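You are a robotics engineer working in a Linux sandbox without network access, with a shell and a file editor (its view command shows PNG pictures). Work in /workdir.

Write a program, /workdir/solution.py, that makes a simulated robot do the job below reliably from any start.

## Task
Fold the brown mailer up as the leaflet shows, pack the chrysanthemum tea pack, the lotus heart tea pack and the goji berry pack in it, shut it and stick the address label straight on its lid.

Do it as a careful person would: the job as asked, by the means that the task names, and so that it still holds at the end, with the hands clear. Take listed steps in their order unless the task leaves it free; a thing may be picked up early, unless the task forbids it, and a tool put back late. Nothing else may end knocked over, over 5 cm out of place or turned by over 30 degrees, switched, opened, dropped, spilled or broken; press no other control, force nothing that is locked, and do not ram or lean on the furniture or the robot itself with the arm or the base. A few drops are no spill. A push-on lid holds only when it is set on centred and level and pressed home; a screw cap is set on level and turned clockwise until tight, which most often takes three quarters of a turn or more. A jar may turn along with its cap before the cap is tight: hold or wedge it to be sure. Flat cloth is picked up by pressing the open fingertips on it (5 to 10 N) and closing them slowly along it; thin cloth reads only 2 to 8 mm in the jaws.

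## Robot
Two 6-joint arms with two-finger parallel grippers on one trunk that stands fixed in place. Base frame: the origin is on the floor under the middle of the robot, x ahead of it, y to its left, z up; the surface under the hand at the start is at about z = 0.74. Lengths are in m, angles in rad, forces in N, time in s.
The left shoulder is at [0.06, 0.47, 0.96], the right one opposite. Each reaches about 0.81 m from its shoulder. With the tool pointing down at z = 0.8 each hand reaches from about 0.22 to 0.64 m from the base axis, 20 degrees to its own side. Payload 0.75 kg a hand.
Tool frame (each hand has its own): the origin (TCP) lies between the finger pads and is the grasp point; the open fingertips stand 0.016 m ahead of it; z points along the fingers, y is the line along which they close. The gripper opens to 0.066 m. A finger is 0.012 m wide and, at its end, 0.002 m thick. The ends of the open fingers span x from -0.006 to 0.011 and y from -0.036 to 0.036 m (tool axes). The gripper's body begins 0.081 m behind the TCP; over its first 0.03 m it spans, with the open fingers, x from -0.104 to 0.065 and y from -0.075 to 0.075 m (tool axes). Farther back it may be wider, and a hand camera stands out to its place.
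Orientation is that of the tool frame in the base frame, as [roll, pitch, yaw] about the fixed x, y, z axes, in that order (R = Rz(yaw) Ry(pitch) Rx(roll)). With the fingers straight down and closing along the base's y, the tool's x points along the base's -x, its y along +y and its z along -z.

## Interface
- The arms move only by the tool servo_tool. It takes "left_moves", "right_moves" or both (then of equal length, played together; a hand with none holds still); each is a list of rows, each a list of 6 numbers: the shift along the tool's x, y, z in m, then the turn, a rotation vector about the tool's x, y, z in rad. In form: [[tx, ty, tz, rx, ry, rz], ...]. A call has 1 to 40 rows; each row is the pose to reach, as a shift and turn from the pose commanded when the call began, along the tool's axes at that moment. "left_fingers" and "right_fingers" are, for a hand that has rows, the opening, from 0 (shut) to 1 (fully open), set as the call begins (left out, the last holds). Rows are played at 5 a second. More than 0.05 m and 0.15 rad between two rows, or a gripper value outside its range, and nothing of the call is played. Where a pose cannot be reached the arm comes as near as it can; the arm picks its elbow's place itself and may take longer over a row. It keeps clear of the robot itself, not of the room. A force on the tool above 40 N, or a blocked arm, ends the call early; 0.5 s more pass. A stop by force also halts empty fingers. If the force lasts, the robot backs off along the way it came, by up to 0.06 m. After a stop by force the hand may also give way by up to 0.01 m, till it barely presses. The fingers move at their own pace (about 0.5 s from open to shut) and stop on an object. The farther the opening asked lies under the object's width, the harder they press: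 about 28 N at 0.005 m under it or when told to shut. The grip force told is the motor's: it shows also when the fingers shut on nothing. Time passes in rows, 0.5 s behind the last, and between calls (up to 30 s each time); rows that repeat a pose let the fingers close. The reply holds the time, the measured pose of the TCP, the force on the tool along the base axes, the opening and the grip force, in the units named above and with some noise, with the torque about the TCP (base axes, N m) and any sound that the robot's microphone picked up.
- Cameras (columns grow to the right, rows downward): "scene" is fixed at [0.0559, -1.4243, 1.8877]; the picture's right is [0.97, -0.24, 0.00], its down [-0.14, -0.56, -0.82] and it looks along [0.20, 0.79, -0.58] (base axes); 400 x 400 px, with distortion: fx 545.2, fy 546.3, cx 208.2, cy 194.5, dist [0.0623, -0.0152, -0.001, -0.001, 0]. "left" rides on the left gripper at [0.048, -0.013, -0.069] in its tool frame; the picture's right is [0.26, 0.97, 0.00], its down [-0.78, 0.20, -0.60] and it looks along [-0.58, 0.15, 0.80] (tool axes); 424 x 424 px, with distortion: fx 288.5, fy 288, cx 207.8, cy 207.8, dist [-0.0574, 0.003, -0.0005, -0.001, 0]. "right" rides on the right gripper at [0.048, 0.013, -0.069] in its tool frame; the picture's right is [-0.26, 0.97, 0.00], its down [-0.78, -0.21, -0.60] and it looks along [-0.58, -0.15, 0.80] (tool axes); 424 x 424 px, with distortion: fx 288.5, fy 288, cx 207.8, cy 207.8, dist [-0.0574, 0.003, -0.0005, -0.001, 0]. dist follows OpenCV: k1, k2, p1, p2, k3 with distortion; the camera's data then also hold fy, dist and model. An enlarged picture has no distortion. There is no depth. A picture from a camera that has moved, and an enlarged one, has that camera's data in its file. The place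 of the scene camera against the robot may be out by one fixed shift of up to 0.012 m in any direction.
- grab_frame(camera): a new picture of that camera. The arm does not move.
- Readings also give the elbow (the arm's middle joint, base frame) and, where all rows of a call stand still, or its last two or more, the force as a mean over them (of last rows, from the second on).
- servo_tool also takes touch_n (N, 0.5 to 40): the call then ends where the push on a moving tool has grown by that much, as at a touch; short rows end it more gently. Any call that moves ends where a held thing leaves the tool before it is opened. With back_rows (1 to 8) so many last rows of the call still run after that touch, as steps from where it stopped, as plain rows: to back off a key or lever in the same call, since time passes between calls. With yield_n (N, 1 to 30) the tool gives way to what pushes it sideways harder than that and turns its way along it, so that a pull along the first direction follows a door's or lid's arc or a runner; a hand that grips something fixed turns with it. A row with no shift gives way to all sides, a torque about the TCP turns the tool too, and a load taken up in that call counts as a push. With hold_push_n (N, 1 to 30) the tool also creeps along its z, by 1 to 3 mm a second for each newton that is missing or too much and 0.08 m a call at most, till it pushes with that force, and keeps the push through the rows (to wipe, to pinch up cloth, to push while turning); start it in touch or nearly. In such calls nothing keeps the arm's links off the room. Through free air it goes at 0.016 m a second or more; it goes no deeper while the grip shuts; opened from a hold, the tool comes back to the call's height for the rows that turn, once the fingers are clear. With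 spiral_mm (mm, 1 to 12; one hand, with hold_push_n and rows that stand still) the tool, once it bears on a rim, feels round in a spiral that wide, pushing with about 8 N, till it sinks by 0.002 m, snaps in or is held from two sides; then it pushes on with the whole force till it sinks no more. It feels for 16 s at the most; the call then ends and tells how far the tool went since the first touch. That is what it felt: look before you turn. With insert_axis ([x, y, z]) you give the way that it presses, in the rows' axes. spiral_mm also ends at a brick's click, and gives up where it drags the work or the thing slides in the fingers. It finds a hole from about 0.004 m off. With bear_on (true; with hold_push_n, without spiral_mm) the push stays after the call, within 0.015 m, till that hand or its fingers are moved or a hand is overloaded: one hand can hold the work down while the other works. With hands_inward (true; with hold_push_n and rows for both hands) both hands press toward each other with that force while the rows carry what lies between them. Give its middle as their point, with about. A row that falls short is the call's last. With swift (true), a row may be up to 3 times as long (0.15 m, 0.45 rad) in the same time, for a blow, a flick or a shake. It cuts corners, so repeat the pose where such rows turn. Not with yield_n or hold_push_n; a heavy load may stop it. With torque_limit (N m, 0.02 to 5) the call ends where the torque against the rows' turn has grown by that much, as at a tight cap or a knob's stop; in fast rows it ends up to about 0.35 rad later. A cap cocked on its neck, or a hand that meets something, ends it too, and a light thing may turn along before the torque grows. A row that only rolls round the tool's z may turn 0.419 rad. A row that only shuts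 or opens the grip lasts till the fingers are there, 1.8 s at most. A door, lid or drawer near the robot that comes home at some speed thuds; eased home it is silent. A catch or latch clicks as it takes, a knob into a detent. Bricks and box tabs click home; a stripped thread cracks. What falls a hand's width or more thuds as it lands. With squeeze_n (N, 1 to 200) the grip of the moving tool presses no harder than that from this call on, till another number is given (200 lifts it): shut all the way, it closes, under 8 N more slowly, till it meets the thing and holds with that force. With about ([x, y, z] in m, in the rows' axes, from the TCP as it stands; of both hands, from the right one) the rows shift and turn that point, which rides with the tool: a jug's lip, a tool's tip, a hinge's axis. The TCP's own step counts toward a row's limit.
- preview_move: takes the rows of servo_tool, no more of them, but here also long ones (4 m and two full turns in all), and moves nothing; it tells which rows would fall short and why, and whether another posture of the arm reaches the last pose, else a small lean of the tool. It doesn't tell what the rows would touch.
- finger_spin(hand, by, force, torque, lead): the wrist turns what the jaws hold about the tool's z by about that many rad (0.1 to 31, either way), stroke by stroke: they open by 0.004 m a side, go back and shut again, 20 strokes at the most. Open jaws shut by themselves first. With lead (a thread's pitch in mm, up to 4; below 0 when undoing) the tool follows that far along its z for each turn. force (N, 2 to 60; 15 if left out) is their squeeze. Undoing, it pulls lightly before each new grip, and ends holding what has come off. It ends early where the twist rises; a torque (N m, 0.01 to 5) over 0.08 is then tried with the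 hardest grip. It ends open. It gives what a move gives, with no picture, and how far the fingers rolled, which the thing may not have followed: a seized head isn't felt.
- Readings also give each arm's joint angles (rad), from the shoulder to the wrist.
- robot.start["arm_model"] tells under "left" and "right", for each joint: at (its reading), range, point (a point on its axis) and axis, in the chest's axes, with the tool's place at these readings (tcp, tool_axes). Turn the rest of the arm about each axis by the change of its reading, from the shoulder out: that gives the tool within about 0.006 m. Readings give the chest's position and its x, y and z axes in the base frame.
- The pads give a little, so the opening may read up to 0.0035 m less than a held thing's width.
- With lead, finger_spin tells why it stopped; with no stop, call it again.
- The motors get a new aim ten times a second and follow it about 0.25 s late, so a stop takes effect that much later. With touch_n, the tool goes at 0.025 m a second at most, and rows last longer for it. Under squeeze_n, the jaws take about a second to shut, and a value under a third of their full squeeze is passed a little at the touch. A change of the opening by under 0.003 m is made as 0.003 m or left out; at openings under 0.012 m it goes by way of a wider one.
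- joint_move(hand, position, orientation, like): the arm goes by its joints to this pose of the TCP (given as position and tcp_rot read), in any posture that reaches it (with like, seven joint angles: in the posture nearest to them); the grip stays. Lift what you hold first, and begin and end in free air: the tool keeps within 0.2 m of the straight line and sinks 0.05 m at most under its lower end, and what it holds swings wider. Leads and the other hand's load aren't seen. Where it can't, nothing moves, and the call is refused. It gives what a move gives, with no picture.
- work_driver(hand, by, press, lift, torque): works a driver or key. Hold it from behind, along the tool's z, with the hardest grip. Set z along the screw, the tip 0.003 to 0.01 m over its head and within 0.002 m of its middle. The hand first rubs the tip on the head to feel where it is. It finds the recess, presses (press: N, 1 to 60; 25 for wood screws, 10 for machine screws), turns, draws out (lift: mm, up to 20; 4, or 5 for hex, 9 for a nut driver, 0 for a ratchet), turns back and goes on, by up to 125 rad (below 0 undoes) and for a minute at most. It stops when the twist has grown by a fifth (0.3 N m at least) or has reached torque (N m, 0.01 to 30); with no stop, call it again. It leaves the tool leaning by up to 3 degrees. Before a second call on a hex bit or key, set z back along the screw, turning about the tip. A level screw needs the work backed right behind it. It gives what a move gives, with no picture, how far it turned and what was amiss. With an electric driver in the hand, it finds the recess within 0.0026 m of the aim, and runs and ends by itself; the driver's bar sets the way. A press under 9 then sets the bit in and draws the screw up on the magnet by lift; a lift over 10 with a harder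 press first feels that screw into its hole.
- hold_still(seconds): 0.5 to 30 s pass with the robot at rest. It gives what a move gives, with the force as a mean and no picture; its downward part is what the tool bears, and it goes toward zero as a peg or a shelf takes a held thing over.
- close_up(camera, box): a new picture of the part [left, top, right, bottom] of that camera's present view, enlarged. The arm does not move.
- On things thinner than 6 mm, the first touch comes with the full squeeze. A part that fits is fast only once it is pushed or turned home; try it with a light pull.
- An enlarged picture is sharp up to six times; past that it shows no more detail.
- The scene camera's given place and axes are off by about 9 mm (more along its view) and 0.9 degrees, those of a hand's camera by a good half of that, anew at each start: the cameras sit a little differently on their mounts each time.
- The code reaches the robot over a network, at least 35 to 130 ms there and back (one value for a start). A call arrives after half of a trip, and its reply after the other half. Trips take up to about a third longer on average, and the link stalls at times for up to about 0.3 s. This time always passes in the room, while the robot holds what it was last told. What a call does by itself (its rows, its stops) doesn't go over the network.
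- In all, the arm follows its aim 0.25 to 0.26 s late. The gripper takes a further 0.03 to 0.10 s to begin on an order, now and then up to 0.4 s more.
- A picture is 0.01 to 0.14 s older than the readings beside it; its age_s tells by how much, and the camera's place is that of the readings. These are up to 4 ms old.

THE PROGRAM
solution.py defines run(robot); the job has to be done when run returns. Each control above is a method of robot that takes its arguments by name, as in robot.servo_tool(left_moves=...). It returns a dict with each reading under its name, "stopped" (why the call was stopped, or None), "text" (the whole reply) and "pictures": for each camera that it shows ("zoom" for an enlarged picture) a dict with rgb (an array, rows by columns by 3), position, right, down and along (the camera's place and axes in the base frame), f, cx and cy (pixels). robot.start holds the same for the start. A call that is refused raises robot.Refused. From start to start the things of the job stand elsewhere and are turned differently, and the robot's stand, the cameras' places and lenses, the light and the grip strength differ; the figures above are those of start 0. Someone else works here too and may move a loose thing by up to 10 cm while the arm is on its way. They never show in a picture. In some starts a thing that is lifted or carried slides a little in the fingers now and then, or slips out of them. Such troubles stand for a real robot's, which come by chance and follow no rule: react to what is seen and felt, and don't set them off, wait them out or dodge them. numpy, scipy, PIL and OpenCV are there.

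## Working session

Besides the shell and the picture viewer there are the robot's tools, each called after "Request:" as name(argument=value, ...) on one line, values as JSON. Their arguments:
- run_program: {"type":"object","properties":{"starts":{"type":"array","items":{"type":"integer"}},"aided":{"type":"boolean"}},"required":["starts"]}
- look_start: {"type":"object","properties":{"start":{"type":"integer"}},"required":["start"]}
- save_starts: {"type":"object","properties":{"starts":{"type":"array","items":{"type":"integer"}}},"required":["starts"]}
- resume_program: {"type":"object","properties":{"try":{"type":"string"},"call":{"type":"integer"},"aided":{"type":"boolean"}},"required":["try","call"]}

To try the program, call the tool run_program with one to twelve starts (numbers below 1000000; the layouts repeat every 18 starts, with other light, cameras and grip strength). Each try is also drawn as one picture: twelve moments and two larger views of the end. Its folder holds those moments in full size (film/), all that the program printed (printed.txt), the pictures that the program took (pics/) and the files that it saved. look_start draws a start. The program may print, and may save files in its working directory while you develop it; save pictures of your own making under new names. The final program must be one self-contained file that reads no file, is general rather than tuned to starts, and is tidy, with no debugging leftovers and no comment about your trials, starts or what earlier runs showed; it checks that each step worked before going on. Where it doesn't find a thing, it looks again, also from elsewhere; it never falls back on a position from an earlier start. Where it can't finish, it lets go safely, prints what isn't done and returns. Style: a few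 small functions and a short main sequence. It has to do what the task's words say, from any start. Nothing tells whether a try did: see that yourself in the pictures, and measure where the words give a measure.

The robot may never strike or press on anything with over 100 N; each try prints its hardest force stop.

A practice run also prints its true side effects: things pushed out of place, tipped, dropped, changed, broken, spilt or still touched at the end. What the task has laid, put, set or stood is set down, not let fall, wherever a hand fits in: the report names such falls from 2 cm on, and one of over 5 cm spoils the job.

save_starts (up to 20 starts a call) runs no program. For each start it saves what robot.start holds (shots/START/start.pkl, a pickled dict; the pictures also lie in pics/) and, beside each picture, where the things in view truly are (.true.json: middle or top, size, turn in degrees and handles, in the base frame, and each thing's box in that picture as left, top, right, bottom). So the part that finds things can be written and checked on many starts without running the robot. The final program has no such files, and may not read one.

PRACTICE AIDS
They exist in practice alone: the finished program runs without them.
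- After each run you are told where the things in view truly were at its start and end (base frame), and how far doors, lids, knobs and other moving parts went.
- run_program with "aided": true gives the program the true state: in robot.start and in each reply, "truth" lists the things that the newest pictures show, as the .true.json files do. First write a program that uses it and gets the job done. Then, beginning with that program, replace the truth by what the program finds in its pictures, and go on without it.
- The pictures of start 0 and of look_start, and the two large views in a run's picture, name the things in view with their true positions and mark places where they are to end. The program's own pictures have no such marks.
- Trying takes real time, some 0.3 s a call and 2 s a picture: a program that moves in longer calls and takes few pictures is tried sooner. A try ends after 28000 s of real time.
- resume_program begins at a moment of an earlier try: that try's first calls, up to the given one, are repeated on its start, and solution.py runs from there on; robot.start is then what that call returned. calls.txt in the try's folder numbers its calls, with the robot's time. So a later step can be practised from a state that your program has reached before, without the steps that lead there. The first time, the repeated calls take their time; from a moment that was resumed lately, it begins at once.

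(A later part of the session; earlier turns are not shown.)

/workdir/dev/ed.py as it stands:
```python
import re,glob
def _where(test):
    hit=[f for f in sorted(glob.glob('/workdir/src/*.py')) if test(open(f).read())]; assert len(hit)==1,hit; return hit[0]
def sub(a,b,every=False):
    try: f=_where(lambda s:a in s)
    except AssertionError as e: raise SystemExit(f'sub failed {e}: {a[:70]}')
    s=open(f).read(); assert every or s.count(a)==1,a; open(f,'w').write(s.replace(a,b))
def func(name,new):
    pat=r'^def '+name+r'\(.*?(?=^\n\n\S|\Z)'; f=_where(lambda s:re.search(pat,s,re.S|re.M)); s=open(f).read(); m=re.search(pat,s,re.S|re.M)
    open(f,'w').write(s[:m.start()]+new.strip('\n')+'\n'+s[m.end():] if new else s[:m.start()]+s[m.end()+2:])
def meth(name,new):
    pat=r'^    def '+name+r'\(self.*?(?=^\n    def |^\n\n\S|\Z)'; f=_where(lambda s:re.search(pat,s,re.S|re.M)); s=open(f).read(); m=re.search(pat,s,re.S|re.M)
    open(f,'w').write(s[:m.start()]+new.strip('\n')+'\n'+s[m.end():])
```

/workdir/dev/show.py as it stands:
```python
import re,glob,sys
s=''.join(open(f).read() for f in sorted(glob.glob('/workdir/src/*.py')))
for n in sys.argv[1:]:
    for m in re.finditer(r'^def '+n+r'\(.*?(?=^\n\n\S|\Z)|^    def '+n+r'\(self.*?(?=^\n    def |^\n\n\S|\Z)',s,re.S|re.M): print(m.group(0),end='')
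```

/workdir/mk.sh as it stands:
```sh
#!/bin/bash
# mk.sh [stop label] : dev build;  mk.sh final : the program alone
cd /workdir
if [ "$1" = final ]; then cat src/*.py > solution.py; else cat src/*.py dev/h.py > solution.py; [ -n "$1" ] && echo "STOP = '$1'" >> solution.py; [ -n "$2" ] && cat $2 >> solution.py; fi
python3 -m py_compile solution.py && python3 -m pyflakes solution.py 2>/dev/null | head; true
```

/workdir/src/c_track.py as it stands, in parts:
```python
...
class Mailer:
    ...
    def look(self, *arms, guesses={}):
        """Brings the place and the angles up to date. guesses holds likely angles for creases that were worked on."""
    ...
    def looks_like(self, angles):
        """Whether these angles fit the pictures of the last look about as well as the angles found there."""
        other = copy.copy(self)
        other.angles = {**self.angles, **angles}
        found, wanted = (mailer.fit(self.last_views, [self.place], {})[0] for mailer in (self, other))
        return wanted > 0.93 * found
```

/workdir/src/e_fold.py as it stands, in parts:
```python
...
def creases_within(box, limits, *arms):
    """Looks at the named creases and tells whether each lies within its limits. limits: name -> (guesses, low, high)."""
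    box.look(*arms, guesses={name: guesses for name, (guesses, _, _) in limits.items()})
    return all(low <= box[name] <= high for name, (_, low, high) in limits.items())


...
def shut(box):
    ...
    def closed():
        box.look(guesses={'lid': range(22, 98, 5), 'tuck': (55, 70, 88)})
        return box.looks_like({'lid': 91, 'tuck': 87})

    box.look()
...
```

```bash
cd /workdir; cat > /tmp/e.py <<'E'
from ed import *
sub("""        box.look(guesses={'lid': range(22, 98, 5), 'tuck': (55, 70, 88)})
        return box.looks_like({'lid': 91, 'tuck': 87})
""","""        \"\"\"The frame printed on a shut lid can pass for the edge of a lid that stands ajar.\"\"\"
        limits = {'lid': (range(22, 98, 5), 87, 100), 'tuck': ((55, 70, 88), 0, 120)}
        return creases_within(box, limits) or box.looks_like({'lid': 91, 'tuck': 87})
""")
sub("wanted > 0.93 * found","wanted > 0.94 * found")
E
PYTHONPATH=$PYTHONPATH:dev python3 /tmp/e.py; awk '$1>=421 && $1<=470' runs/077_start114/trace.txt | grep -vE 'park|views' | cut -c1-120 | sed 's/ *\]/]/g; s/\[ */[/g'; python3 dev/show.py set_back_wall fold_back
```

```text
421 wait<fold_side l[-61 35 35] F[2 -2 3] w2 box[-2 -0 0]
422 tip<achieve r[61 -170 222] F[1 1 1] w66 box[-2 -0 -1]
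423 tip<achieve r[62 -63 224] F[-4 -5 1] w66 box[-2 -0 -1]
424 grip<tip r[63 -61 224] F[-3 -3 1] w8 box[-2 -0 -1]
425 tip<achieve r[91 -61 221] F[-7 -6 2] w8 box[-2 -0 -1] back=87 lid=-6
426 wait<tip l[-61 35 35] F[2 -1 3] w2 box[-2 -0 -1]
427 tip<achieve r[73 -62 225] F[5 5 -2] w8 box[-2 -0 -1] lid=-2
428 tip<achieve r[71 -170 225] F[5 4 -2] w66 box[-2 -0 -1]
434 wrap_side<roll r[-6 -216 154] F[1 1 2] w20 box[-2 -1 -0]
435 wrap_side<roll r[-4 -216 84] F[1 1 2] w20 box[-2 -1 -0] RO=47
436 wrap_side<roll r[-4 -134 116] F[-5 -8 1] w20 box[-2 -1 -0] RO=79 RT=3
437 wrap_side<roll r[-3 -132 116] F[-3 -8 0] w20 box[-2 -1 -0]
438 grip<wrap_side r[-4 -132 115] F[-2 -5 1] w66 box[-2 -1 -0] RO=89
439 wrap_side<roll r[-3 -81 80] F[-3 -9 3] w66 box[-2 -1 -0] RT=56 RBE=92 RI=14
440 wrap_side<roll r[-3 -74 61] F[-5 -13 2] w56 box[-2 -1 -0] RT=80
441 wrap_side<roll r[-2 -76 43] F[2 2 4] w52 box[-2 -1 1] RT=99
442 wrap_side<roll r[1 -80 38] F[3 6 5] w40 box[-1 1 1] RI=28
443 latch_side<roll r[-1 -91 30] F[4 10 0] w20 box[-2 -0 1] RBE=90 RI=61
444 latch_side<roll r[-1 -91 30] F[3 10 -3] w20 box[-2 -0 1]
445 latch_side<roll r[-1 -92 30] F[1 5 -5] w20 box[-2 -0 1]
446 latch_side<roll r[-3 -93 31] F[0 2 -7] w19 box[-3 -1 -0] RI=64
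447 latch_side<roll r[-3 -94 32] F[-1 -2 -7] w19 box[-2 -2 -0] tilt1 RT=96 RI=66
448 latch_side<roll r[-3 -95 34] F[-1 -1 -8] w18 box[-2 -3 -0] tilt2 RT=93 RI=70
449 latch_side<roll r[-3 -95 35] F[0 -2 -8] w18 box[-2 -3 -0] tilt2 RT=90 RI=74
450 latch_side<roll r[-3 -95 36] F[1 3 -8] w17 box[-2 -3 -0] tilt2 RT=88 RI=76
451 latch_side<roll r[-2 -94 35] F[2 3 3] w17 box[-2 -1 1] tilt1
452 latch_side<roll r[-1 -92 28] F[0 2 5] w20 box[-2 -1 -0] RT=91 RI=71
453 latch_side<roll r[-1 -92 28] F[-2 -7 8] w19 box[-2 -1 -0]
454 latch_side<roll r[-2 -94 28] F[5 11 -2] w18 box[-3 -1 -0] RI=74
455 latch_side<roll r[-3 -94 28] F[4 10 -5] w18 box[-3 -2 -0] RT=88 RI=77
456 latch_side<roll r[-3 -95 29] F[1 4 -6] w18 box[-3 -2 -0] RT=86 RI=79
457 latch_side<roll r[-2 -96 30] F[1 0 -6] w16 box[-3 -2 -0] tilt1 RT=80 RI=88
458 latch_side<roll r[-2 -96 31] F[1 3 -6] w14 box[-2 -2 -0] tilt1 RT=75 RI=96
459 latch_side<roll r[-1 -98 34] F[1 0 -8] w9 box[-2 -2 1] tilt3 RT=72 RI=108
460 latch_side<roll r[-2 -98 31] F[-2 -8 5] w8 box[-3 -1 -0] tilt1
461 latch_side<roll r[0 -97 29] F[3 2 17] w8 box[-3 -1 1]
462 latch_side<roll r[0 -98 28] F[1 -3 18] w8 box[-3 -1 1] RT=80 RI=100 click, click
463 latch_side<roll r[-1 -97 29] F[2 1 -7] w8 box[-3 -1 -0] tilt1
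464 latch_side<roll r[0 -93 97] F[0 -2 -3] w26 box[-3 -1 -0]
470 wait<fold_side l[-61 34 35] F[0 0 3] w2 box[-2 -1 -0]
def set_back_wall(box, arm, low, high):
    """Takes the tuck flap by its side edge and tips the back wall by it, until it stays between these angles."""
    goal = (low + high) / 2

    def jaws(angle, v=62):
        flap = box.place @ folded({**box.angles, 'back': angle})['tuck']
        return tool_at(flap, [275, arm.side * v, 1.5], [-0.3, -arm.side, 0], -U)

    def tip(attempt):
        clamp(box, arm.other)
        start, beyond = box['back'], (5 + 3 * attempt) * np.sign(goal - box['back'])
        arm.fly(jaws(start, 170), opening=FULL_OPENING)
        arm.go(jaws(start))
        arm.grip(8, 2)
        arm.go(*[jaws(angle) for angle in np.linspace(start, goal + beyond, 4)[1:]], step=0.015)
        box.rig.wait(2)
        arm.go(jaws(goal))
        arm.go(jaws(goal), jaws(goal), jaws(goal, 170), opening=FULL_OPENING)

    if not low <= box['back'] <= high:
        achieve(box, 'set the back wall', tip, lambda: creases_within(box, {'back': (range(55, 100, 5), low, high)}, arm))
def fold_back(box, arm, x, y):
    def fold(attempt):
        move_blank(box, x, y)
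        hold_down(box, arm.other, [0, 190, 3], 0, 0.45, -90, 27, FULL_OPENING)
        overfold_back(box, arm, 153 + 4 * attempt)
        box.know({'left back ear': -15, 'right back ear': -15}, 6)
        arm.other.rise()

    achieve(box, 'fold the back wall', fold, lambda: creases_within(box, {'back': (range(30, 104, 4), 86, 110), 'lid': ((-5, 5), -30, 30)}), 4)
```

```bash
cd /workdir; ./mk.sh
```

```text
(no output)
```

Request:
run_program(starts=[217,218,219,220,221,222,223,224,225,226,227,228], aided=true)

```text
start 217: the program ran to its end; ended at 175 s after 116 calls; force stops 0; side effects: none; picture: runs/078_start217/film.png
truly, at the start (base frame, m): brown mailer middle [0.359, 0.017, 0.741], turned -120.0 degrees; chrysanthemum tea pack middle [0.442, 0.427, 0.756], turned -132.0 degrees; brown mailer inside top [0.362, 0.015, 0.743], turned -120.0 degrees; lotus heart tea pack middle [0.504, 0.364, 0.756], turned -139.0 degrees; goji berry pack middle [0.566, 0.302, 0.756], turned -133.0 degrees; address label middle [0.42, -0.42, 0.815], turned -81.0 degrees; brown mailer left front ear middle [0.34, 0.167, 0.741], turned to -0.0 degrees (shut 90.0, open 0.0); brown mailer left inner wall middle [0.459, 0.192, 0.742], turned to -0.0 degrees (shut 90.0, open 0.0); brown mailer left wall top middle [0.441, 0.162, 0.742], turned to -0.0 degrees (shut 90.0, open 0.0); brown mailer left outer wall middle [0.423, 0.13, 0.741], turned to 0.0 degrees (shut 90.0, open 0.0); tea board middle [0.504, 0.364, 0.744], turned -135.0 degrees; brown mailer right outer wall middle [0.294, -0.097, 0.741], turned to 0.0 degrees (shut 90.0, open 0.0); brown mailer right front ear middle [0.22, -0.044, 0.741], turned to -0.0 degrees (shut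 90.0, open 0.0); brown mailer right wall top middle [0.276, -0.128, 0.741], turned to -0.0 degrees (shut 90.0, open 0.0); brown mailer front wall middle [0.279, 0.062, 0.741], turned to 0.0 degrees (shut 90.0, open 0.0); brown mailer right inner wall middle [0.258, -0.159, 0.741], turned to -0.0 degrees (shut 90.0, open 0.0)
truly, at the end (base frame, m): brown mailer middle [0.318, -0.019, 0.741], turned -90.0 degrees; chrysanthemum tea pack middle [0.442, 0.427, 0.756], turned -132.0 degrees; brown mailer inside top [0.322, -0.019, 0.743], turned -90.0 degrees; lotus heart tea pack middle [0.504, 0.364, 0.756], turned -139.0 degrees; goji berry pack middle [0.566, 0.302, 0.756], turned -133.0 degrees; address label middle [0.42, -0.42, 0.815], turned -81.0 degrees; brown mailer left front ear middle [0.227, 0.102, 0.742], turned to 0.0 degrees (shut 90.0, open 0.0); brown mailer right front ear middle [0.228, -0.141, 0.742], turned to 0.0 degrees (shut 90.0, open 0.0); brown mailer right wall top middle [0.319, -0.186, 0.742], turned to 0.3 degrees (shut 90.0, open 0.0); brown mailer left wall top middle [0.317, 0.148, 0.742], turned to 0.3 degrees (shut 90.0, open 0.0); brown mailer right inner wall middle [0.319, -0.221, 0.742], turned to -0.0 degrees (shut 90.0, open 0.0); brown mailer left inner wall middle [0.317, 0.183, 0.742], turned to -0.0 degrees (shut 90.0, open 0.0); brown mailer right outer wall middle [0.318, -0.15, 0.742], turned to 0.0 degrees (shut 90.0, open 0.0); brown mailer left outer wall middle [0.317, 0.112, 0.742], turned to 0.0 degrees (shut 90.0, open 0.0); brown mailer right back ear middle [0.401, -0.14, 0.762], turned to -0.0 degrees (shut 90.0, open 0.0); brown mailer left back ear middle [0.399, 0.103, 0.762], turned to -0.0 degrees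 (shut 90.0, open 0.0)
truly, parts that move: brown mailer left front ear turns from 90 (shut) to 0 (open) degrees: -0 at the start, -0 to -0 on the way, 0 at the end; brown mailer left inner wall turns from 90 (shut) to 0 (open) degrees: -0 at the start, -0 to -0 on the way, -0 at the end; brown mailer left wall top turns from 90 (shut) to 0 (open) degrees: -0 at the start, -0 to 0.3 on the way, 0.3 at the end; brown mailer left outer wall turns from 90 (shut) to 0 (open) degrees: 0 at the start, 0 to 0 on the way, 0 at the end; brown mailer right outer wall turns from 90 (shut) to 0 (open) degrees: 0 at the start, 0 to 0 on the way, 0 at the end; brown mailer right front ear turns from 90 (shut) to 0 (open) degrees: -0 at the start, -0 to -0 on the way, 0 at the end; brown mailer right wall top turns from 90 (shut) to 0 (open) degrees: -0 at the start, -0 to 0.3 on the way, 0.3 at the end; brown mailer front wall turns from 90 (shut) to 0 (open) degrees: 0 at the start, 0 to 0.1 on the way, 0.1 at the end

start 218: the program ran to its end; ended at 156 s after 100 calls; force stops 0; side effects: none; picture: runs/078_start218/film.png
truly, at the start (base frame, m): brown mailer middle [0.311, -0.026, 0.741], turned -106.0 degrees; chrysanthemum tea pack middle [0.526, 0.383, 0.756], turned 103.0 degrees; brown mailer inside top [0.315, -0.027, 0.743], turned -106.0 degrees; lotus heart tea pack middle [0.44, 0.367, 0.756], turned 96.0 degrees; goji berry pack middle [0.353, 0.352, 0.756], turned 102.0 degrees; address label middle [0.331, -0.409, 0.815], turned -109.0 degrees; brown mailer back wall middle [0.4, -0.05, 0.741], turned to -0.0 degrees (shut 90.0, open 0.0); tea board middle [0.44, 0.367, 0.744], turned 100.0 degrees; brown mailer right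 back ear middle [0.366, -0.167, 0.741], turned to 0.0 degrees (shut 90.0, open 0.0); brown mailer right outer wall middle [0.276, -0.152, 0.741], turned to 0.0 degrees (shut 90.0, open 0.0); brown mailer lid middle [0.486, -0.074, 0.741], turned to -0.0 degrees (shut 90.0, open 0.0); brown mailer front wall middle [0.223, -0.001, 0.741], turned to 0.0 degrees (shut 90.0, open 0.0); brown mailer left back ear middle [0.431, 0.067, 0.741], turned to 0.0 degrees (shut 90.0, open 0.0); brown mailer left outer wall middle [0.346, 0.101, 0.741], turned to 0.0 degrees (shut 90.0, open 0.0); brown mailer right wall top middle [0.267, -0.186, 0.741], turned to -0.0 degrees (shut 90.0, open 0.0); brown mailer right lid wing middle [0.457, -0.181, 0.741], turned to 0.0 degrees (shut 90.0, open 0.0)
truly, at the end (base frame, m): brown mailer middle [0.32, -0.014, 0.741], turned -93.0 degrees; chrysanthemum tea pack middle [0.526, 0.383, 0.756], turned 103.0 degrees; brown mailer inside top [0.324, -0.014, 0.743], turned -93.0 degrees; lotus heart tea pack middle [0.44, 0.367, 0.756], turned 96.0 degrees; goji berry pack middle [0.353, 0.352, 0.756], turned 102.0 degrees; address label middle [0.331, -0.409, 0.815], turned -109.0 degrees; brown mailer right front ear middle [0.225, -0.131, 0.742], turned to 0.0 degrees (shut 90.0, open 0.0); brown mailer left front ear middle [0.236, 0.112, 0.742], turned to 0.0 degrees (shut 90.0, open 0.0); brown mailer right wall top middle [0.312, -0.18, 0.742], turned to 0.2 degrees (shut 90.0, open 0.0); brown mailer right inner wall middle [0.311, -0.216, 0.742], turned to -0.0 degrees (shut 90.0, open 0.0); brown mailer right outer wall middle [0.314, -0.145, 0.742], turned to 0.0 degrees (shut 90.0, open 0.0); brown mailer left wall top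 middle [0.328, 0.153, 0.742], turned to 0.3 degrees (shut 90.0, open 0.0); brown mailer left outer wall middle [0.327, 0.117, 0.742], turned to 0.0 degrees (shut 90.0, open 0.0); brown mailer left inner wall middle [0.33, 0.188, 0.742], turned to -0.0 degrees (shut 90.0, open 0.0); brown mailer right back ear middle [0.397, -0.139, 0.762], turned to -0.0 degrees (shut 90.0, open 0.0); brown mailer front wall middle [0.229, -0.009, 0.742], turned to 0.2 degrees (shut 90.0, open 0.0)
truly, parts that move: brown mailer back wall turns from 90 (shut) to 0 (open) degrees: -0 at the start, -0 to 94.3 on the way, 42.1 at the end; brown mailer right back ear turns from 90 (shut) to 0 (open) degrees: 0 at the start, 0 to 0 on the way, -0 at the end; brown mailer right outer wall turns from 90 (shut) to 0 (open) degrees: 0 at the start, 0 to 0 on the way, 0 at the end; brown mailer lid turns from 90 (shut) to 0 (open) degrees: -0 at the start, -0 to 8.8 on the way, 0.4 at the end; brown mailer front wall turns from 90 (shut) to 0 (open) degrees: 0 at the start, 0 to 0.2 on the way, 0.2 at the end; brown mailer left back ear turns from 90 (shut) to 0 (open) degrees: 0 at the start, 0 to 0 on the way, -0 at the end; brown mailer left outer wall turns from 90 (shut) to 0 (open) degrees: 0 at the start, 0 to 0 on the way, 0 at the end; brown mailer right wall top turns from 90 (shut) to 0 (open) degrees: -0 at the start, -0 to 0.2 on the way, 0.2 at the end

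start 219: the program ran to its end; ended at 151 s after 101 calls; force stops 0; side effects: none; picture: runs/078_start219/film.png
truly, at the start (base frame, m): brown mailer middle [0.328, -0.001, 0.741], turned -94.0 degrees; chrysanthemum tea pack middle [0.521, 0.203, 0.756], turned -4.0 degrees; brown mailer inside top [0.332, -0.001, 0.743], turned -94.0 degrees; lotus heart tea pack middle [0.532, 0.291, 0.756], turned -11.0 degrees; goji berry pack middle [0.543, 0.378, 0.756], turned -5.0 degrees; address label middle [0.382, -0.39, 0.815], turned -79.0 degrees; brown mailer left inner wall middle [0.34, 0.201, 0.742], turned to -0.0 degrees (shut 90.0, open 0.0); brown mailer left wall top middle [0.338, 0.166, 0.742], turned to -0.0 degrees (shut 90.0, open 0.0); brown mailer left outer wall middle [0.336, 0.13, 0.741], turned to 0.0 degrees (shut 90.0, open 0.0); brown mailer front wall middle [0.237, 0.005, 0.741], turned to 0.0 degrees (shut 90.0, open 0.0); brown mailer left back ear middle [0.425, 0.115, 0.741], turned to 0.0 degrees (shut 90.0, open 0.0); brown mailer right front ear middle [0.231, -0.116, 0.741], turned to -0.0 degrees (shut 90.0, open 0.0); brown mailer right outer wall middle [0.32, -0.132, 0.741], turned to 0.0 degrees (shut 90.0, open 0.0); brown mailer left front ear middle [0.245, 0.126, 0.741], turned to -0.0 degrees (shut 90.0, open 0.0); brown mailer back wall middle [0.419, -0.007, 0.741], turned to -0.0 degrees (shut 90.0, open 0.0); brown mailer right wall top middle [0.318, -0.167, 0.741], turned to -0.0 degrees (shut 90.0, open 0.0)
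truly, at the end (base frame, m): brown mailer middle [0.311, -0.016, 0.741], turned -92.0 degrees; chrysanthemum tea pack middle [0.521, 0.203, 0.756], turned -4.0 degrees; brown mailer inside top [0.315, -0.016, 0.743], turned -92.0 degrees; lotus heart tea pack middle [0.532, 0.291, 0.756], turned -11.0 degrees; goji berry pack middle [0.543, 0.378, 0.756], turned -5.0 degrees; address label middle [0.382, -0.39, 0.815], turned -79.0 degrees; brown mailer left front ear middle [0.224, 0.108, 0.742], turned to 0.0 degrees (shut 90.0, open 0.0); brown mailer right front ear middle [0.217, -0.134, 0.742], turned to 0.0 degrees (shut 90.0, open 0.0); brown mailer left wall top middle [0.316, 0.151, 0.742], turned to 0.3 degrees (shut 90.0, open 0.0); brown mailer right wall top middle [0.306, -0.183, 0.742], turned to 0.2 degrees (shut 90.0, open 0.0); brown mailer right inner wall middle [0.305, -0.218, 0.742], turned to -0.0 degrees (shut 90.0, open 0.0); brown mailer left inner wall middle [0.317, 0.186, 0.742], turned to -0.0 degrees (shut 90.0, open 0.0); brown mailer left outer wall middle [0.315, 0.115, 0.742], turned to 0.0 degrees (shut 90.0, open 0.0); brown mailer right outer wall middle [0.307, -0.147, 0.742], turned to 0.0 degrees (shut 90.0, open 0.0); brown mailer left back ear middle [0.397, 0.103, 0.762], turned to -0.0 degrees (shut 90.0, open 0.0); brown mailer right back ear middle [0.39, -0.14, 0.762], turned to -0.0 degrees (shut 90.0, open 0.0)
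truly, parts that move: brown mailer left inner wall turns from 90 (shut) to 0 (open) degrees: -0 at the start, -0 to -0 on the way, -0 at the end; brown mailer left wall top turns from 90 (shut) to 0 (open) degrees: -0 at the start, -0 to 0.3 on the way, 0.3 at the end; brown mailer left outer wall turns from 90 (shut) to 0 (open) degrees: 0 at the start, 0 to 0 on the way, 0 at the end; brown mailer front wall turns from 90 (shut) to 0 (open) degrees: 0 at the start, 0 to 0.2 on the way, 0.2 at the end; brown mailer left back ear turns from 90 (shut) to 0 (open) degrees: 0 at the start, 0 to 0 on the way, -0 at the end; brown mailer right front ear turns from 90 (shut) to 0 (open) degrees: -0 at the start, -0 to -0 on the way, 0 at the end; brown mailer right outer wall turns from 90 (shut) to 0 (open) degrees: 0 at the start, 0 to 0 on the way, 0 at the end; brown mailer left front ear turns from 90 (shut) to 0 (open) degrees: -0 at the start, -0 to -0 on the way, 0 at the end

start 220: the program ran to its end; ended at 160 s after 102 calls; force stops 0; side effects: none; picture: runs/078_start220/film.png
truly, at the start (base frame, m): brown mailer middle [0.327, 0.01, 0.741], turned -65.0 degrees; chrysanthemum tea pack middle [0.428, 0.374, 0.756], turned -33.0 degrees; brown mailer inside top [0.331, 0.011, 0.743], turned -65.0 degrees; lotus heart tea pack middle [0.48, 0.445, 0.756], turned -40.0 degrees; goji berry pack middle [0.532, 0.516, 0.756], turned -34.0 degrees; address label middle [0.311, -0.344, 0.815], turned -85.0 degrees; brown mailer right outer wall middle [0.384, -0.109, 0.741], turned to 0.0 degrees (shut 90.0, open 0.0); brown mailer right front ear middle [0.298, -0.138, 0.741], turned to -0.0 degrees (shut 90.0, open 0.0);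 brown mailer right wall top middle [0.399, -0.141, 0.741], turned to -0.0 degrees (shut 90.0, open 0.0); brown mailer front wall middle [0.245, -0.029, 0.741], turned to 0.0 degrees (shut 90.0, open 0.0); brown mailer right back ear middle [0.461, -0.061, 0.741], turned to 0.0 degrees (shut 90.0, open 0.0); brown mailer back wall middle [0.41, 0.049, 0.741], turned to -0.0 degrees (shut 90.0, open 0.0); brown mailer right inner wall middle [0.414, -0.173, 0.741], turned to -0.0 degrees (shut 90.0, open 0.0); brown mailer right lid wing middle [0.539, -0.012, 0.741], turned to 0.0 degrees (shut 90.0, open 0.0); tea board middle [0.48, 0.445, 0.744], turned -36.0 degrees; brown mailer left outer wall middle [0.271, 0.128, 0.741], turned to 0.0 degrees (shut 90.0, open 0.0)
truly, at the end (base frame, m): brown mailer middle [0.322, -0.016, 0.741], turned -86.0 degrees; chrysanthemum tea pack middle [0.428, 0.374, 0.756], turned -33.0 degrees; brown mailer inside top [0.326, -0.015, 0.743], turned -86.0 degrees; lotus heart tea pack middle [0.48, 0.445, 0.756], turned -40.0 degrees; goji berry pack middle [0.532, 0.516, 0.756], turned -34.0 degrees; brown mailer right front ear middle [0.24, -0.143, 0.742], turned to 0.0 degrees (shut 90.0, open 0.0); brown mailer left front ear middle [0.224, 0.099, 0.742], turned to 0.0 degrees (shut 90.0, open 0.0); brown mailer left wall top middle [0.311, 0.151, 0.742], turned to 0.4 degrees (shut 90.0, open 0.0); brown mailer left inner wall middle [0.309, 0.186, 0.742], turned to -0.0 degrees (shut 90.0, open 0.0); brown mailer left outer wall middle [0.313, 0.115, 0.742], turned to 0.0 degrees (shut 90.0, open 0.0); brown mailer right wall top middle [0.333, -0.182, 0.742], turned to 0.2 degrees (shut 90.0, open 0.0); brown mailer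 right outer wall middle [0.331, -0.146, 0.742], turned to 0.0 degrees (shut 90.0, open 0.0); brown mailer right inner wall middle [0.335, -0.217, 0.742], turned to -0.0 degrees (shut 90.0, open 0.0); brown mailer left back ear middle [0.396, 0.111, 0.762], turned to -0.0 degrees (shut 90.0, open 0.0); label feeder middle [0.352, -0.341, 0.777], turned -85.0 degrees; brown mailer front wall middle [0.231, -0.022, 0.742], turned to 0.3 degrees (shut 90.0, open 0.0)
truly, parts that move: brown mailer right outer wall turns from 90 (shut) to 0 (open) degrees: 0 at the start, 0 to 0 on the way, 0 at the end; brown mailer right front ear turns from 90 (shut) to 0 (open) degrees: -0 at the start, -0 to -0 on the way, 0 at the end; brown mailer right wall top turns from 90 (shut) to 0 (open) degrees: -0 at the start, -0 to 0.2 on the way, 0.2 at the end; brown mailer front wall turns from 90 (shut) to 0 (open) degrees: 0 at the start, 0 to 0.3 on the way, 0.3 at the end; brown mailer right back ear turns from 90 (shut) to 0 (open) degrees: 0 at the start, 0 to 0 on the way, -0 at the end; brown mailer back wall turns from 90 (shut) to 0 (open) degrees: -0 at the start, -0 to 93.8 on the way, 41.8 at the end; brown mailer right inner wall turns from 90 (shut) to 0 (open) degrees: -0 at the start, -0 to -0 on the way, -0 at the end; brown mailer right lid wing turns from 90 (shut) to 0 (open) degrees: 0 at the start, 0 to 4.2 on the way, 1.4 at the end

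start 221: the program ran to its end; ended at 154 s after 102 calls; force stops 0; side effects: none; picture: runs/078_start221/film.png
truly, at the start (base frame, m): brown mailer middle [0.277, -0.013, 0.741], turned -90.0 degrees; chrysanthemum tea pack middle [0.4, 0.431, 0.756], turned -137.0 degrees; brown mailer inside top [0.281, -0.013, 0.743], turned -90.0 degrees; lotus heart tea pack middle [0.457, 0.364, 0.756], turned -144.0 degrees; goji berry pack middle [0.514, 0.297, 0.756], turned -138.0 degrees; address label middle [0.308, -0.415, 0.815], turned -121.0 degrees; brown mailer back wall middle [0.369, -0.012, 0.741], turned to -0.0 degrees (shut 90.0, open 0.0); brown mailer front wall middle [0.186, -0.013, 0.741], turned to 0.0 degrees (shut 90.0, open 0.0); brown mailer right outer wall middle [0.278, -0.144, 0.741], turned to 0.0 degrees (shut 90.0, open 0.0); tea board middle [0.457, 0.364, 0.744], turned -140.0 degrees; brown mailer left outer wall middle [0.277, 0.118, 0.741], turned to 0.0 degrees (shut 90.0, open 0.0); brown mailer right back ear middle [0.368, -0.134, 0.741], turned to 0.0 degrees (shut 90.0, open 0.0); brown mailer right front ear middle [0.188, -0.134, 0.741], turned to -0.0 degrees (shut 90.0, open 0.0); brown mailer left back ear middle [0.367, 0.109, 0.741], turned to 0.0 degrees (shut 90.0, open 0.0); brown mailer right wall top middle [0.278, -0.18, 0.741], turned to -0.0 degrees (shut 90.0, open 0.0); brown mailer left front ear middle [0.187, 0.108, 0.741], turned to -0.0 degrees (shut 90.0, open 0.0)
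truly, at the end (base frame, m): brown mailer middle [0.309, -0.016, 0.741], turned -90.0 degrees; chrysanthemum tea pack middle [0.4, 0.431, 0.756], turned -137.0 degrees; brown mailer inside top [0.313, -0.016, 0.743], turned -90.0 degrees; lotus heart tea pack middle [0.457, 0.364, 0.756], turned -144.0 degrees; goji berry pack middle [0.514, 0.297, 0.756], turned -138.0 degrees; address label middle [0.308, -0.415, 0.815], turned -121.0 degrees; brown mailer left front ear middle [0.22, 0.106, 0.742], turned to 0.0 degrees (shut 90.0, open 0.0); brown mailer right front ear middle [0.218, -0.137, 0.742], turned to 0.0 degrees (shut 90.0, open 0.0); brown mailer right wall top middle [0.308, -0.183, 0.742], turned to 0.3 degrees (shut 90.0, open 0.0); brown mailer left wall top middle [0.31, 0.151, 0.742], turned to 0.2 degrees (shut 90.0, open 0.0); brown mailer right inner wall middle [0.307, -0.218, 0.742], turned to -0.0 degrees (shut 90.0, open 0.0); brown mailer left inner wall middle [0.311, 0.186, 0.742], turned to -0.0 degrees (shut 90.0, open 0.0); brown mailer left outer wall middle [0.31, 0.115, 0.742], turned to 0.0 degrees (shut 90.0, open 0.0); brown mailer right outer wall middle [0.308, -0.147, 0.742], turned to 0.0 degrees (shut 90.0, open 0.0); brown mailer right back ear middle [0.39, -0.138, 0.762], turned to -0.0 degrees (shut 90.0, open 0.0); brown mailer left back ear middle [0.392, 0.104, 0.762], turned to -0.0 degrees (shut 90.0, open 0.0)
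truly, parts that move: brown mailer back wall turns from 90 (shut) to 0 (open) degrees: -0 at the start, -0 to 94.3 on the way, 42.2 at the end; brown mailer front wall turns from 90 (shut) to 0 (open) degrees: 0 at the start, 0 to 0.2 on the way, 0.2 at the end; brown mailer right outer wall turns from 90 (shut) to 0 (open) degrees: 0 at the start, 0 to 0 on the way, 0 at the end; brown mailer left outer wall turns from 90 (shut) to 0 (open) degrees: 0 at the start, 0 to 0 on the way, 0 at the end; brown mailer right back ear turns from 90 (shut) to 0 (open) degrees: 0 at the start, 0 to 0 on the way, -0 at the end; brown mailer right front ear turns from 90 (shut) to 0 (open) degrees: -0 at the start, -0 to -0 on the way, 0 at the end; brown mailer left back ear turns from 90 (shut) to 0 (open) degrees: 0 at the start, 0 to 0 on the way, -0 at the end; brown mailer right wall top turns from 90 (shut) to 0 (open) degrees: -0 at the start, -0 to 0.3 on the way, 0.3 at the end

start 222: the program ran to its end; ended at 155 s after 101 calls; force stops 0; side effects: none; picture: runs/078_start222/film.png
truly, at the start (base frame, m): brown mailer middle [0.312, 0.101, 0.741], turned -96.0 degrees; chrysanthemum tea pack middle [0.397, 0.464, 0.756], turned -88.0 degrees; brown mailer inside top [0.316, 0.1, 0.743], turned -96.0 degrees; lotus heart tea pack middle [0.484, 0.462, 0.756], turned -95.0 degrees; goji berry pack middle [0.572, 0.46, 0.756], turned -89.0 degrees; address label middle [0.339, -0.232, 0.815], turned -108.0 degrees; brown mailer right outer wall middle [0.299, -0.03, 0.741], turned to 0.0 degrees (shut 90.0, open 0.0); brown mailer right front ear middle [0.21, -0.011, 0.741], turned to -0.0 degrees (shut 90.0, open 0.0); brown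 mailer right wall top middle [0.295, -0.065, 0.741], turned to -0.0 degrees (shut 90.0, open 0.0); brown mailer right back ear middle [0.389, -0.029, 0.741], turned to 0.0 degrees (shut 90.0, open 0.0); brown mailer front wall middle [0.221, 0.11, 0.741], turned to 0.0 degrees (shut 90.0, open 0.0); brown mailer right inner wall middle [0.292, -0.1, 0.741], turned to -0.0 degrees (shut 90.0, open 0.0); brown mailer back wall middle [0.403, 0.092, 0.741], turned to -0.0 degrees (shut 90.0, open 0.0); brown mailer left inner wall middle [0.332, 0.302, 0.742], turned to -0.0 degrees (shut 90.0, open 0.0); brown mailer left wall top middle [0.328, 0.267, 0.742], turned to -0.0 degrees (shut 90.0, open 0.0); brown mailer left outer wall middle [0.325, 0.231, 0.741], turned to 0.0 degrees (shut 90.0, open 0.0)
truly, at the end (base frame, m): brown mailer middle [0.309, 0.083, 0.741], turned -90.0 degrees; chrysanthemum tea pack middle [0.397, 0.464, 0.756], turned -88.0 degrees; brown mailer inside top [0.313, 0.083, 0.743], turned -90.0 degrees; lotus heart tea pack middle [0.484, 0.462, 0.756], turned -95.0 degrees; goji berry pack middle [0.572, 0.46, 0.756], turned -89.0 degrees; address label middle [0.339, -0.232, 0.815], turned -108.0 degrees; brown mailer left front ear middle [0.219, 0.204, 0.742], turned to 0.0 degrees (shut 90.0, open 0.0); brown mailer right front ear middle [0.218, -0.038, 0.742], turned to 0.0 degrees (shut 90.0, open 0.0); brown mailer left wall top middle [0.31, 0.25, 0.742], turned to 0.2 degrees (shut 90.0, open 0.0); brown mailer left inner wall middle [0.31, 0.285, 0.742], turned to -0.0 degrees (shut 90.0, open 0.0); brown mailer right wall top middle [0.308, -0.084, 0.742], turned to 0.2 degrees (shut 90.0, open 0.0); brown mailer left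 outer wall middle [0.309, 0.214, 0.742], turned to 0.0 degrees (shut 90.0, open 0.0); brown mailer right inner wall middle [0.308, -0.119, 0.742], turned to -0.0 degrees (shut 90.0, open 0.0); brown mailer right outer wall middle [0.308, -0.048, 0.742], turned to 0.0 degrees (shut 90.0, open 0.0); brown mailer left back ear middle [0.392, 0.203, 0.762], turned to -0.0 degrees (shut 90.0, open 0.0); brown mailer right back ear middle [0.39, -0.039, 0.762], turned to -0.0 degrees (shut 90.0, open 0.0)
truly, parts that move: brown mailer right outer wall turns from 90 (shut) to 0 (open) degrees: 0 at the start, 0 to 0 on the way, 0 at the end; brown mailer right front ear turns from 90 (shut) to 0 (open) degrees: -0 at the start, -0 to -0 on the way, 0 at the end; brown mailer right wall top turns from 90 (shut) to 0 (open) degrees: -0 at the start, -0 to 0.2 on the way, 0.2 at the end; brown mailer right back ear turns from 90 (shut) to 0 (open) degrees: 0 at the start, 0 to 0 on the way, -0 at the end; brown mailer front wall turns from 90 (shut) to 0 (open) degrees: 0 at the start, 0 to 0.1 on the way, 0.1 at the end; brown mailer right inner wall turns from 90 (shut) to 0 (open) degrees: -0 at the start, -0 to -0 on the way, -0 at the end; brown mailer back wall turns from 90 (shut) to 0 (open) degrees: -0 at the start, -0 to 94.2 on the way, 41.8 at the end; brown mailer left inner wall turns from 90 (shut) to 0 (open) degrees: -0 at the start, -0 to -0 on the way, -0 at the end

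start 223: the program ran to its end; ended at 157 s after 100 calls; force stops 0; side effects: none; picture: runs/078_start223/film.png
truly, at the start (base frame, m): brown mailer middle [0.302, 0.036, 0.741], turned -68.0 degrees; chrysanthemum tea pack middle [0.363, 0.433, 0.756], turned -93.0 degrees; brown mailer inside top [0.305, 0.038, 0.743], turned -68.0 degrees; lotus heart tea pack middle [0.451, 0.423, 0.756], turned -100.0 degrees; goji berry pack middle [0.538, 0.413, 0.756], turned -94.0 degrees; address label middle [0.371, -0.346, 0.815], turned -102.0 degrees; brown mailer right outer wall middle [0.35, -0.085, 0.741], turned to 0.0 degrees (shut 90.0, open 0.0); brown mailer right back ear middle [0.43, -0.043, 0.741], turned to 0.0 degrees (shut 90.0, open 0.0); brown mailer right wall top middle [0.363, -0.119, 0.741], turned to -0.0 degrees (shut 90.0, open 0.0); brown mailer back wall middle [0.387, 0.07, 0.741], turned to 0.0 degrees (shut 90.0, open 0.0); brown mailer right inner wall middle [0.377, -0.152, 0.741], turned to -0.0 degrees (shut 90.0, open 0.0); brown mailer right front ear middle [0.263, -0.11, 0.741], turned to -0.0 degrees (shut 90.0, open 0.0); brown mailer front wall middle [0.217, 0.002, 0.741], turned to -0.0 degrees (shut 90.0, open 0.0); brown mailer left back ear middle [0.34, 0.182, 0.741], turned to 0.0 degrees (shut 90.0, open 0.0); brown mailer right lid wing middle [0.512, 0.0, 0.741], turned to 0.0 degrees (shut 90.0, open 0.0); brown mailer left inner wall middle [0.227, 0.224, 0.742], turned to -0.0 degrees (shut 90.0, open 0.0)
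truly, at the end (base frame, m): brown mailer middle [0.32, -0.007, 0.741], turned -87.0 degrees; chrysanthemum tea pack middle [0.363, 0.433, 0.756], turned -93.0 degrees; brown mailer inside top [0.324, -0.007, 0.743], turned -87.0 degrees; lotus heart tea pack middle [0.451, 0.423, 0.756], turned -100.0 degrees; goji berry pack middle [0.538, 0.413, 0.756], turned -94.0 degrees; address label middle [0.371, -0.346, 0.815], turned -102.0 degrees; brown mailer left front ear middle [0.224, 0.11, 0.742], turned to 0.0 degrees (shut 90.0, open 0.0); brown mailer right front ear middle [0.235, -0.133, 0.742], turned to 0.0 degrees (shut 90.0, open 0.0); brown mailer left wall top middle [0.312, 0.159, 0.742], turned to 0.2 degrees (shut 90.0, open 0.0); brown mailer left inner wall middle [0.311, 0.194, 0.742], turned to -0.0 degrees (shut 90.0, open 0.0); brown mailer left outer wall middle [0.314, 0.123, 0.742], turned to 0.0 degrees (shut 90.0, open 0.0); brown mailer right wall top middle [0.327, -0.174, 0.742], turned to 0.3 degrees (shut 90.0, open 0.0); brown mailer right inner wall middle [0.329, -0.209, 0.742], turned to -0.0 degrees (shut 90.0, open 0.0); brown mailer right outer wall middle [0.326, -0.138, 0.742], turned to 0.0 degrees (shut 90.0, open 0.0); brown mailer left back ear middle [0.396, 0.117, 0.762], turned to -0.0 degrees (shut 90.0, open 0.0); brown mailer front wall middle [0.229, -0.012, 0.742], turned to 0.2 degrees (shut 90.0, open 0.0)
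truly, parts that move: brown mailer right outer wall turns from 90 (shut) to 0 (open) degrees: 0 at the start, 0 to 0 on the way, 0 at the end; brown mailer right back ear turns from 90 (shut) to 0 (open) degrees: 0 at the start, 0 to 0 on the way, -0 at the end; brown mailer right wall top turns from 90 (shut) to 0 (open) degrees: -0 at the start, -0 to 0.3 on the way, 0.3 at the end; brown mailer back wall turns from 90 (shut) to 0 (open) degrees: 0 at the start, 0 to 94.3 on the way, 42 at the end; brown mailer right inner wall turns from 90 (shut) to 0 (open) degrees: -0 at the start, -0 to -0 on the way, -0 at the end; brown mailer right front ear turns from 90 (shut) to 0 (open) degrees: -0 at the start, -0 to -0 on the way, 0 at the end; brown mailer front wall turns from 90 (shut) to 0 (open) degrees: -0 at the start, -0 to 0.2 on the way, 0.2 at the end; brown mailer left back ear turns from 90 (shut) to 0 (open) degrees: 0 at the start, 0 to 0 on the way, -0 at the end

start 224: the program ran to its end; ended at 161 s after 98 calls; force stops 0; side effects: none; picture: runs/078_start224/film.png
truly, at the start (base frame, m): brown mailer middle [0.319, 0.043, 0.741], turned -71.0 degrees; chrysanthemum tea pack middle [0.597, 0.312, 0.756], turned 80.0 degrees; brown mailer inside top [0.323, 0.045, 0.743], turned -71.0 degrees; lotus heart tea pack middle [0.512, 0.332, 0.756], turned 73.0 degrees; goji berry pack middle [0.426, 0.352, 0.756], turned 79.0 degrees; address label middle [0.387, -0.364, 0.815], turned -96.0 degrees; tea board middle [0.512, 0.332, 0.744], turned 77.0 degrees; brown mailer right outer wall middle [0.363, -0.08, 0.741], turned to 0.0 degrees (shut 90.0, open 0.0); brown mailer right wall top middle [0.375, -0.114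, 0.741], turned to -0.0 degrees (shut 90.0, open 0.0); brown mailer right front ear middle [0.275, -0.101, 0.741], turned to -0.0 degrees (shut 90.0, open 0.0); brown mailer right inner wall middle [0.387, -0.147, 0.741], turned to -0.0 degrees (shut 90.0, open 0.0); brown mailer left lid wing middle [0.454, 0.209, 0.741], turned to 0.0 degrees (shut 90.0, open 0.0); brown mailer right back ear middle [0.445, -0.041, 0.741], turned to 0.0 degrees (shut 90.0, open 0.0); brown mailer left back ear middle [0.364, 0.188, 0.741], turned to 0.0 degrees (shut 90.0, open 0.0); brown mailer front wall middle [0.233, 0.013, 0.741], turned to 0.0 degrees (shut 90.0, open 0.0); brown mailer back wall middle [0.406, 0.074, 0.741], turned to -0.0 degrees (shut 90.0, open 0.0)
truly, at the end (base frame, m): brown mailer middle [0.325, -0.016, 0.741], turned -88.0 degrees; chrysanthemum tea pack middle [0.597, 0.312, 0.756], turned 80.0 degrees; brown mailer inside top [0.329, -0.016, 0.743], turned -88.0 degrees; lotus heart tea pack middle [0.512, 0.332, 0.756], turned 73.0 degrees; goji berry pack middle [0.426, 0.352, 0.756], turned 79.0 degrees; address label middle [0.387, -0.364, 0.815], turned -96.0 degrees; brown mailer right front ear middle [0.239, -0.141, 0.742], turned to 0.0 degrees (shut 90.0, open 0.0); brown mailer left front ear middle [0.23, 0.102, 0.742], turned to 0.0 degrees (shut 90.0, open 0.0); brown mailer left wall top middle [0.318, 0.15, 0.742], turned to 0.2 degrees (shut 90.0, open 0.0); brown mailer left inner wall middle [0.317, 0.186, 0.742], turned to -0.0 degrees (shut 90.0, open 0.0); brown mailer left outer wall middle [0.32, 0.115, 0.742], turned to 0.0 degrees (shut 90.0, open 0.0); brown mailer right wall top middle [0.331, -0.183, 0.742], turned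 to 0.3 degrees (shut 90.0, open 0.0); brown mailer right inner wall middle [0.332, -0.218, 0.742], turned to -0.0 degrees (shut 90.0, open 0.0); brown mailer right outer wall middle [0.33, -0.147, 0.742], turned to 0.0 degrees (shut 90.0, open 0.0); brown mailer left back ear middle [0.402, 0.108, 0.762], turned to -0.0 degrees (shut 90.0, open 0.0); brown mailer front wall middle [0.233, -0.02, 0.742], turned to 0.2 degrees (shut 90.0, open 0.0)
truly, parts that move: brown mailer right outer wall turns from 90 (shut) to 0 (open) degrees: 0 at the start, 0 to 0 on the way, 0 at the end; brown mailer right wall top turns from 90 (shut) to 0 (open) degrees: -0 at the start, -0 to 0.3 on the way, 0.3 at the end; brown mailer right front ear turns from 90 (shut) to 0 (open) degrees: -0 at the start, -0 to -0 on the way, 0 at the end; brown mailer right inner wall turns from 90 (shut) to 0 (open) degrees: -0 at the start, -0 to -0 on the way, -0 at the end; brown mailer left lid wing turns from 90 (shut) to 0 (open) degrees: 0 at the start, 0 to 0 on the way, 0 at the end; brown mailer right back ear turns from 90 (shut) to 0 (open) degrees: 0 at the start, 0 to 0 on the way, -0 at the end; brown mailer left back ear turns from 90 (shut) to 0 (open) degrees: 0 at the start, 0 to 0 on the way, -0 at the end; brown mailer front wall turns from 90 (shut) to 0 (open) degrees: 0 at the start, 0 to 0.2 on the way, 0.2 at the end

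start 225: the program ran to its end; ended at 182 s after 118 calls; force stops 0; side effects: none; picture: runs/078_start225/film.png
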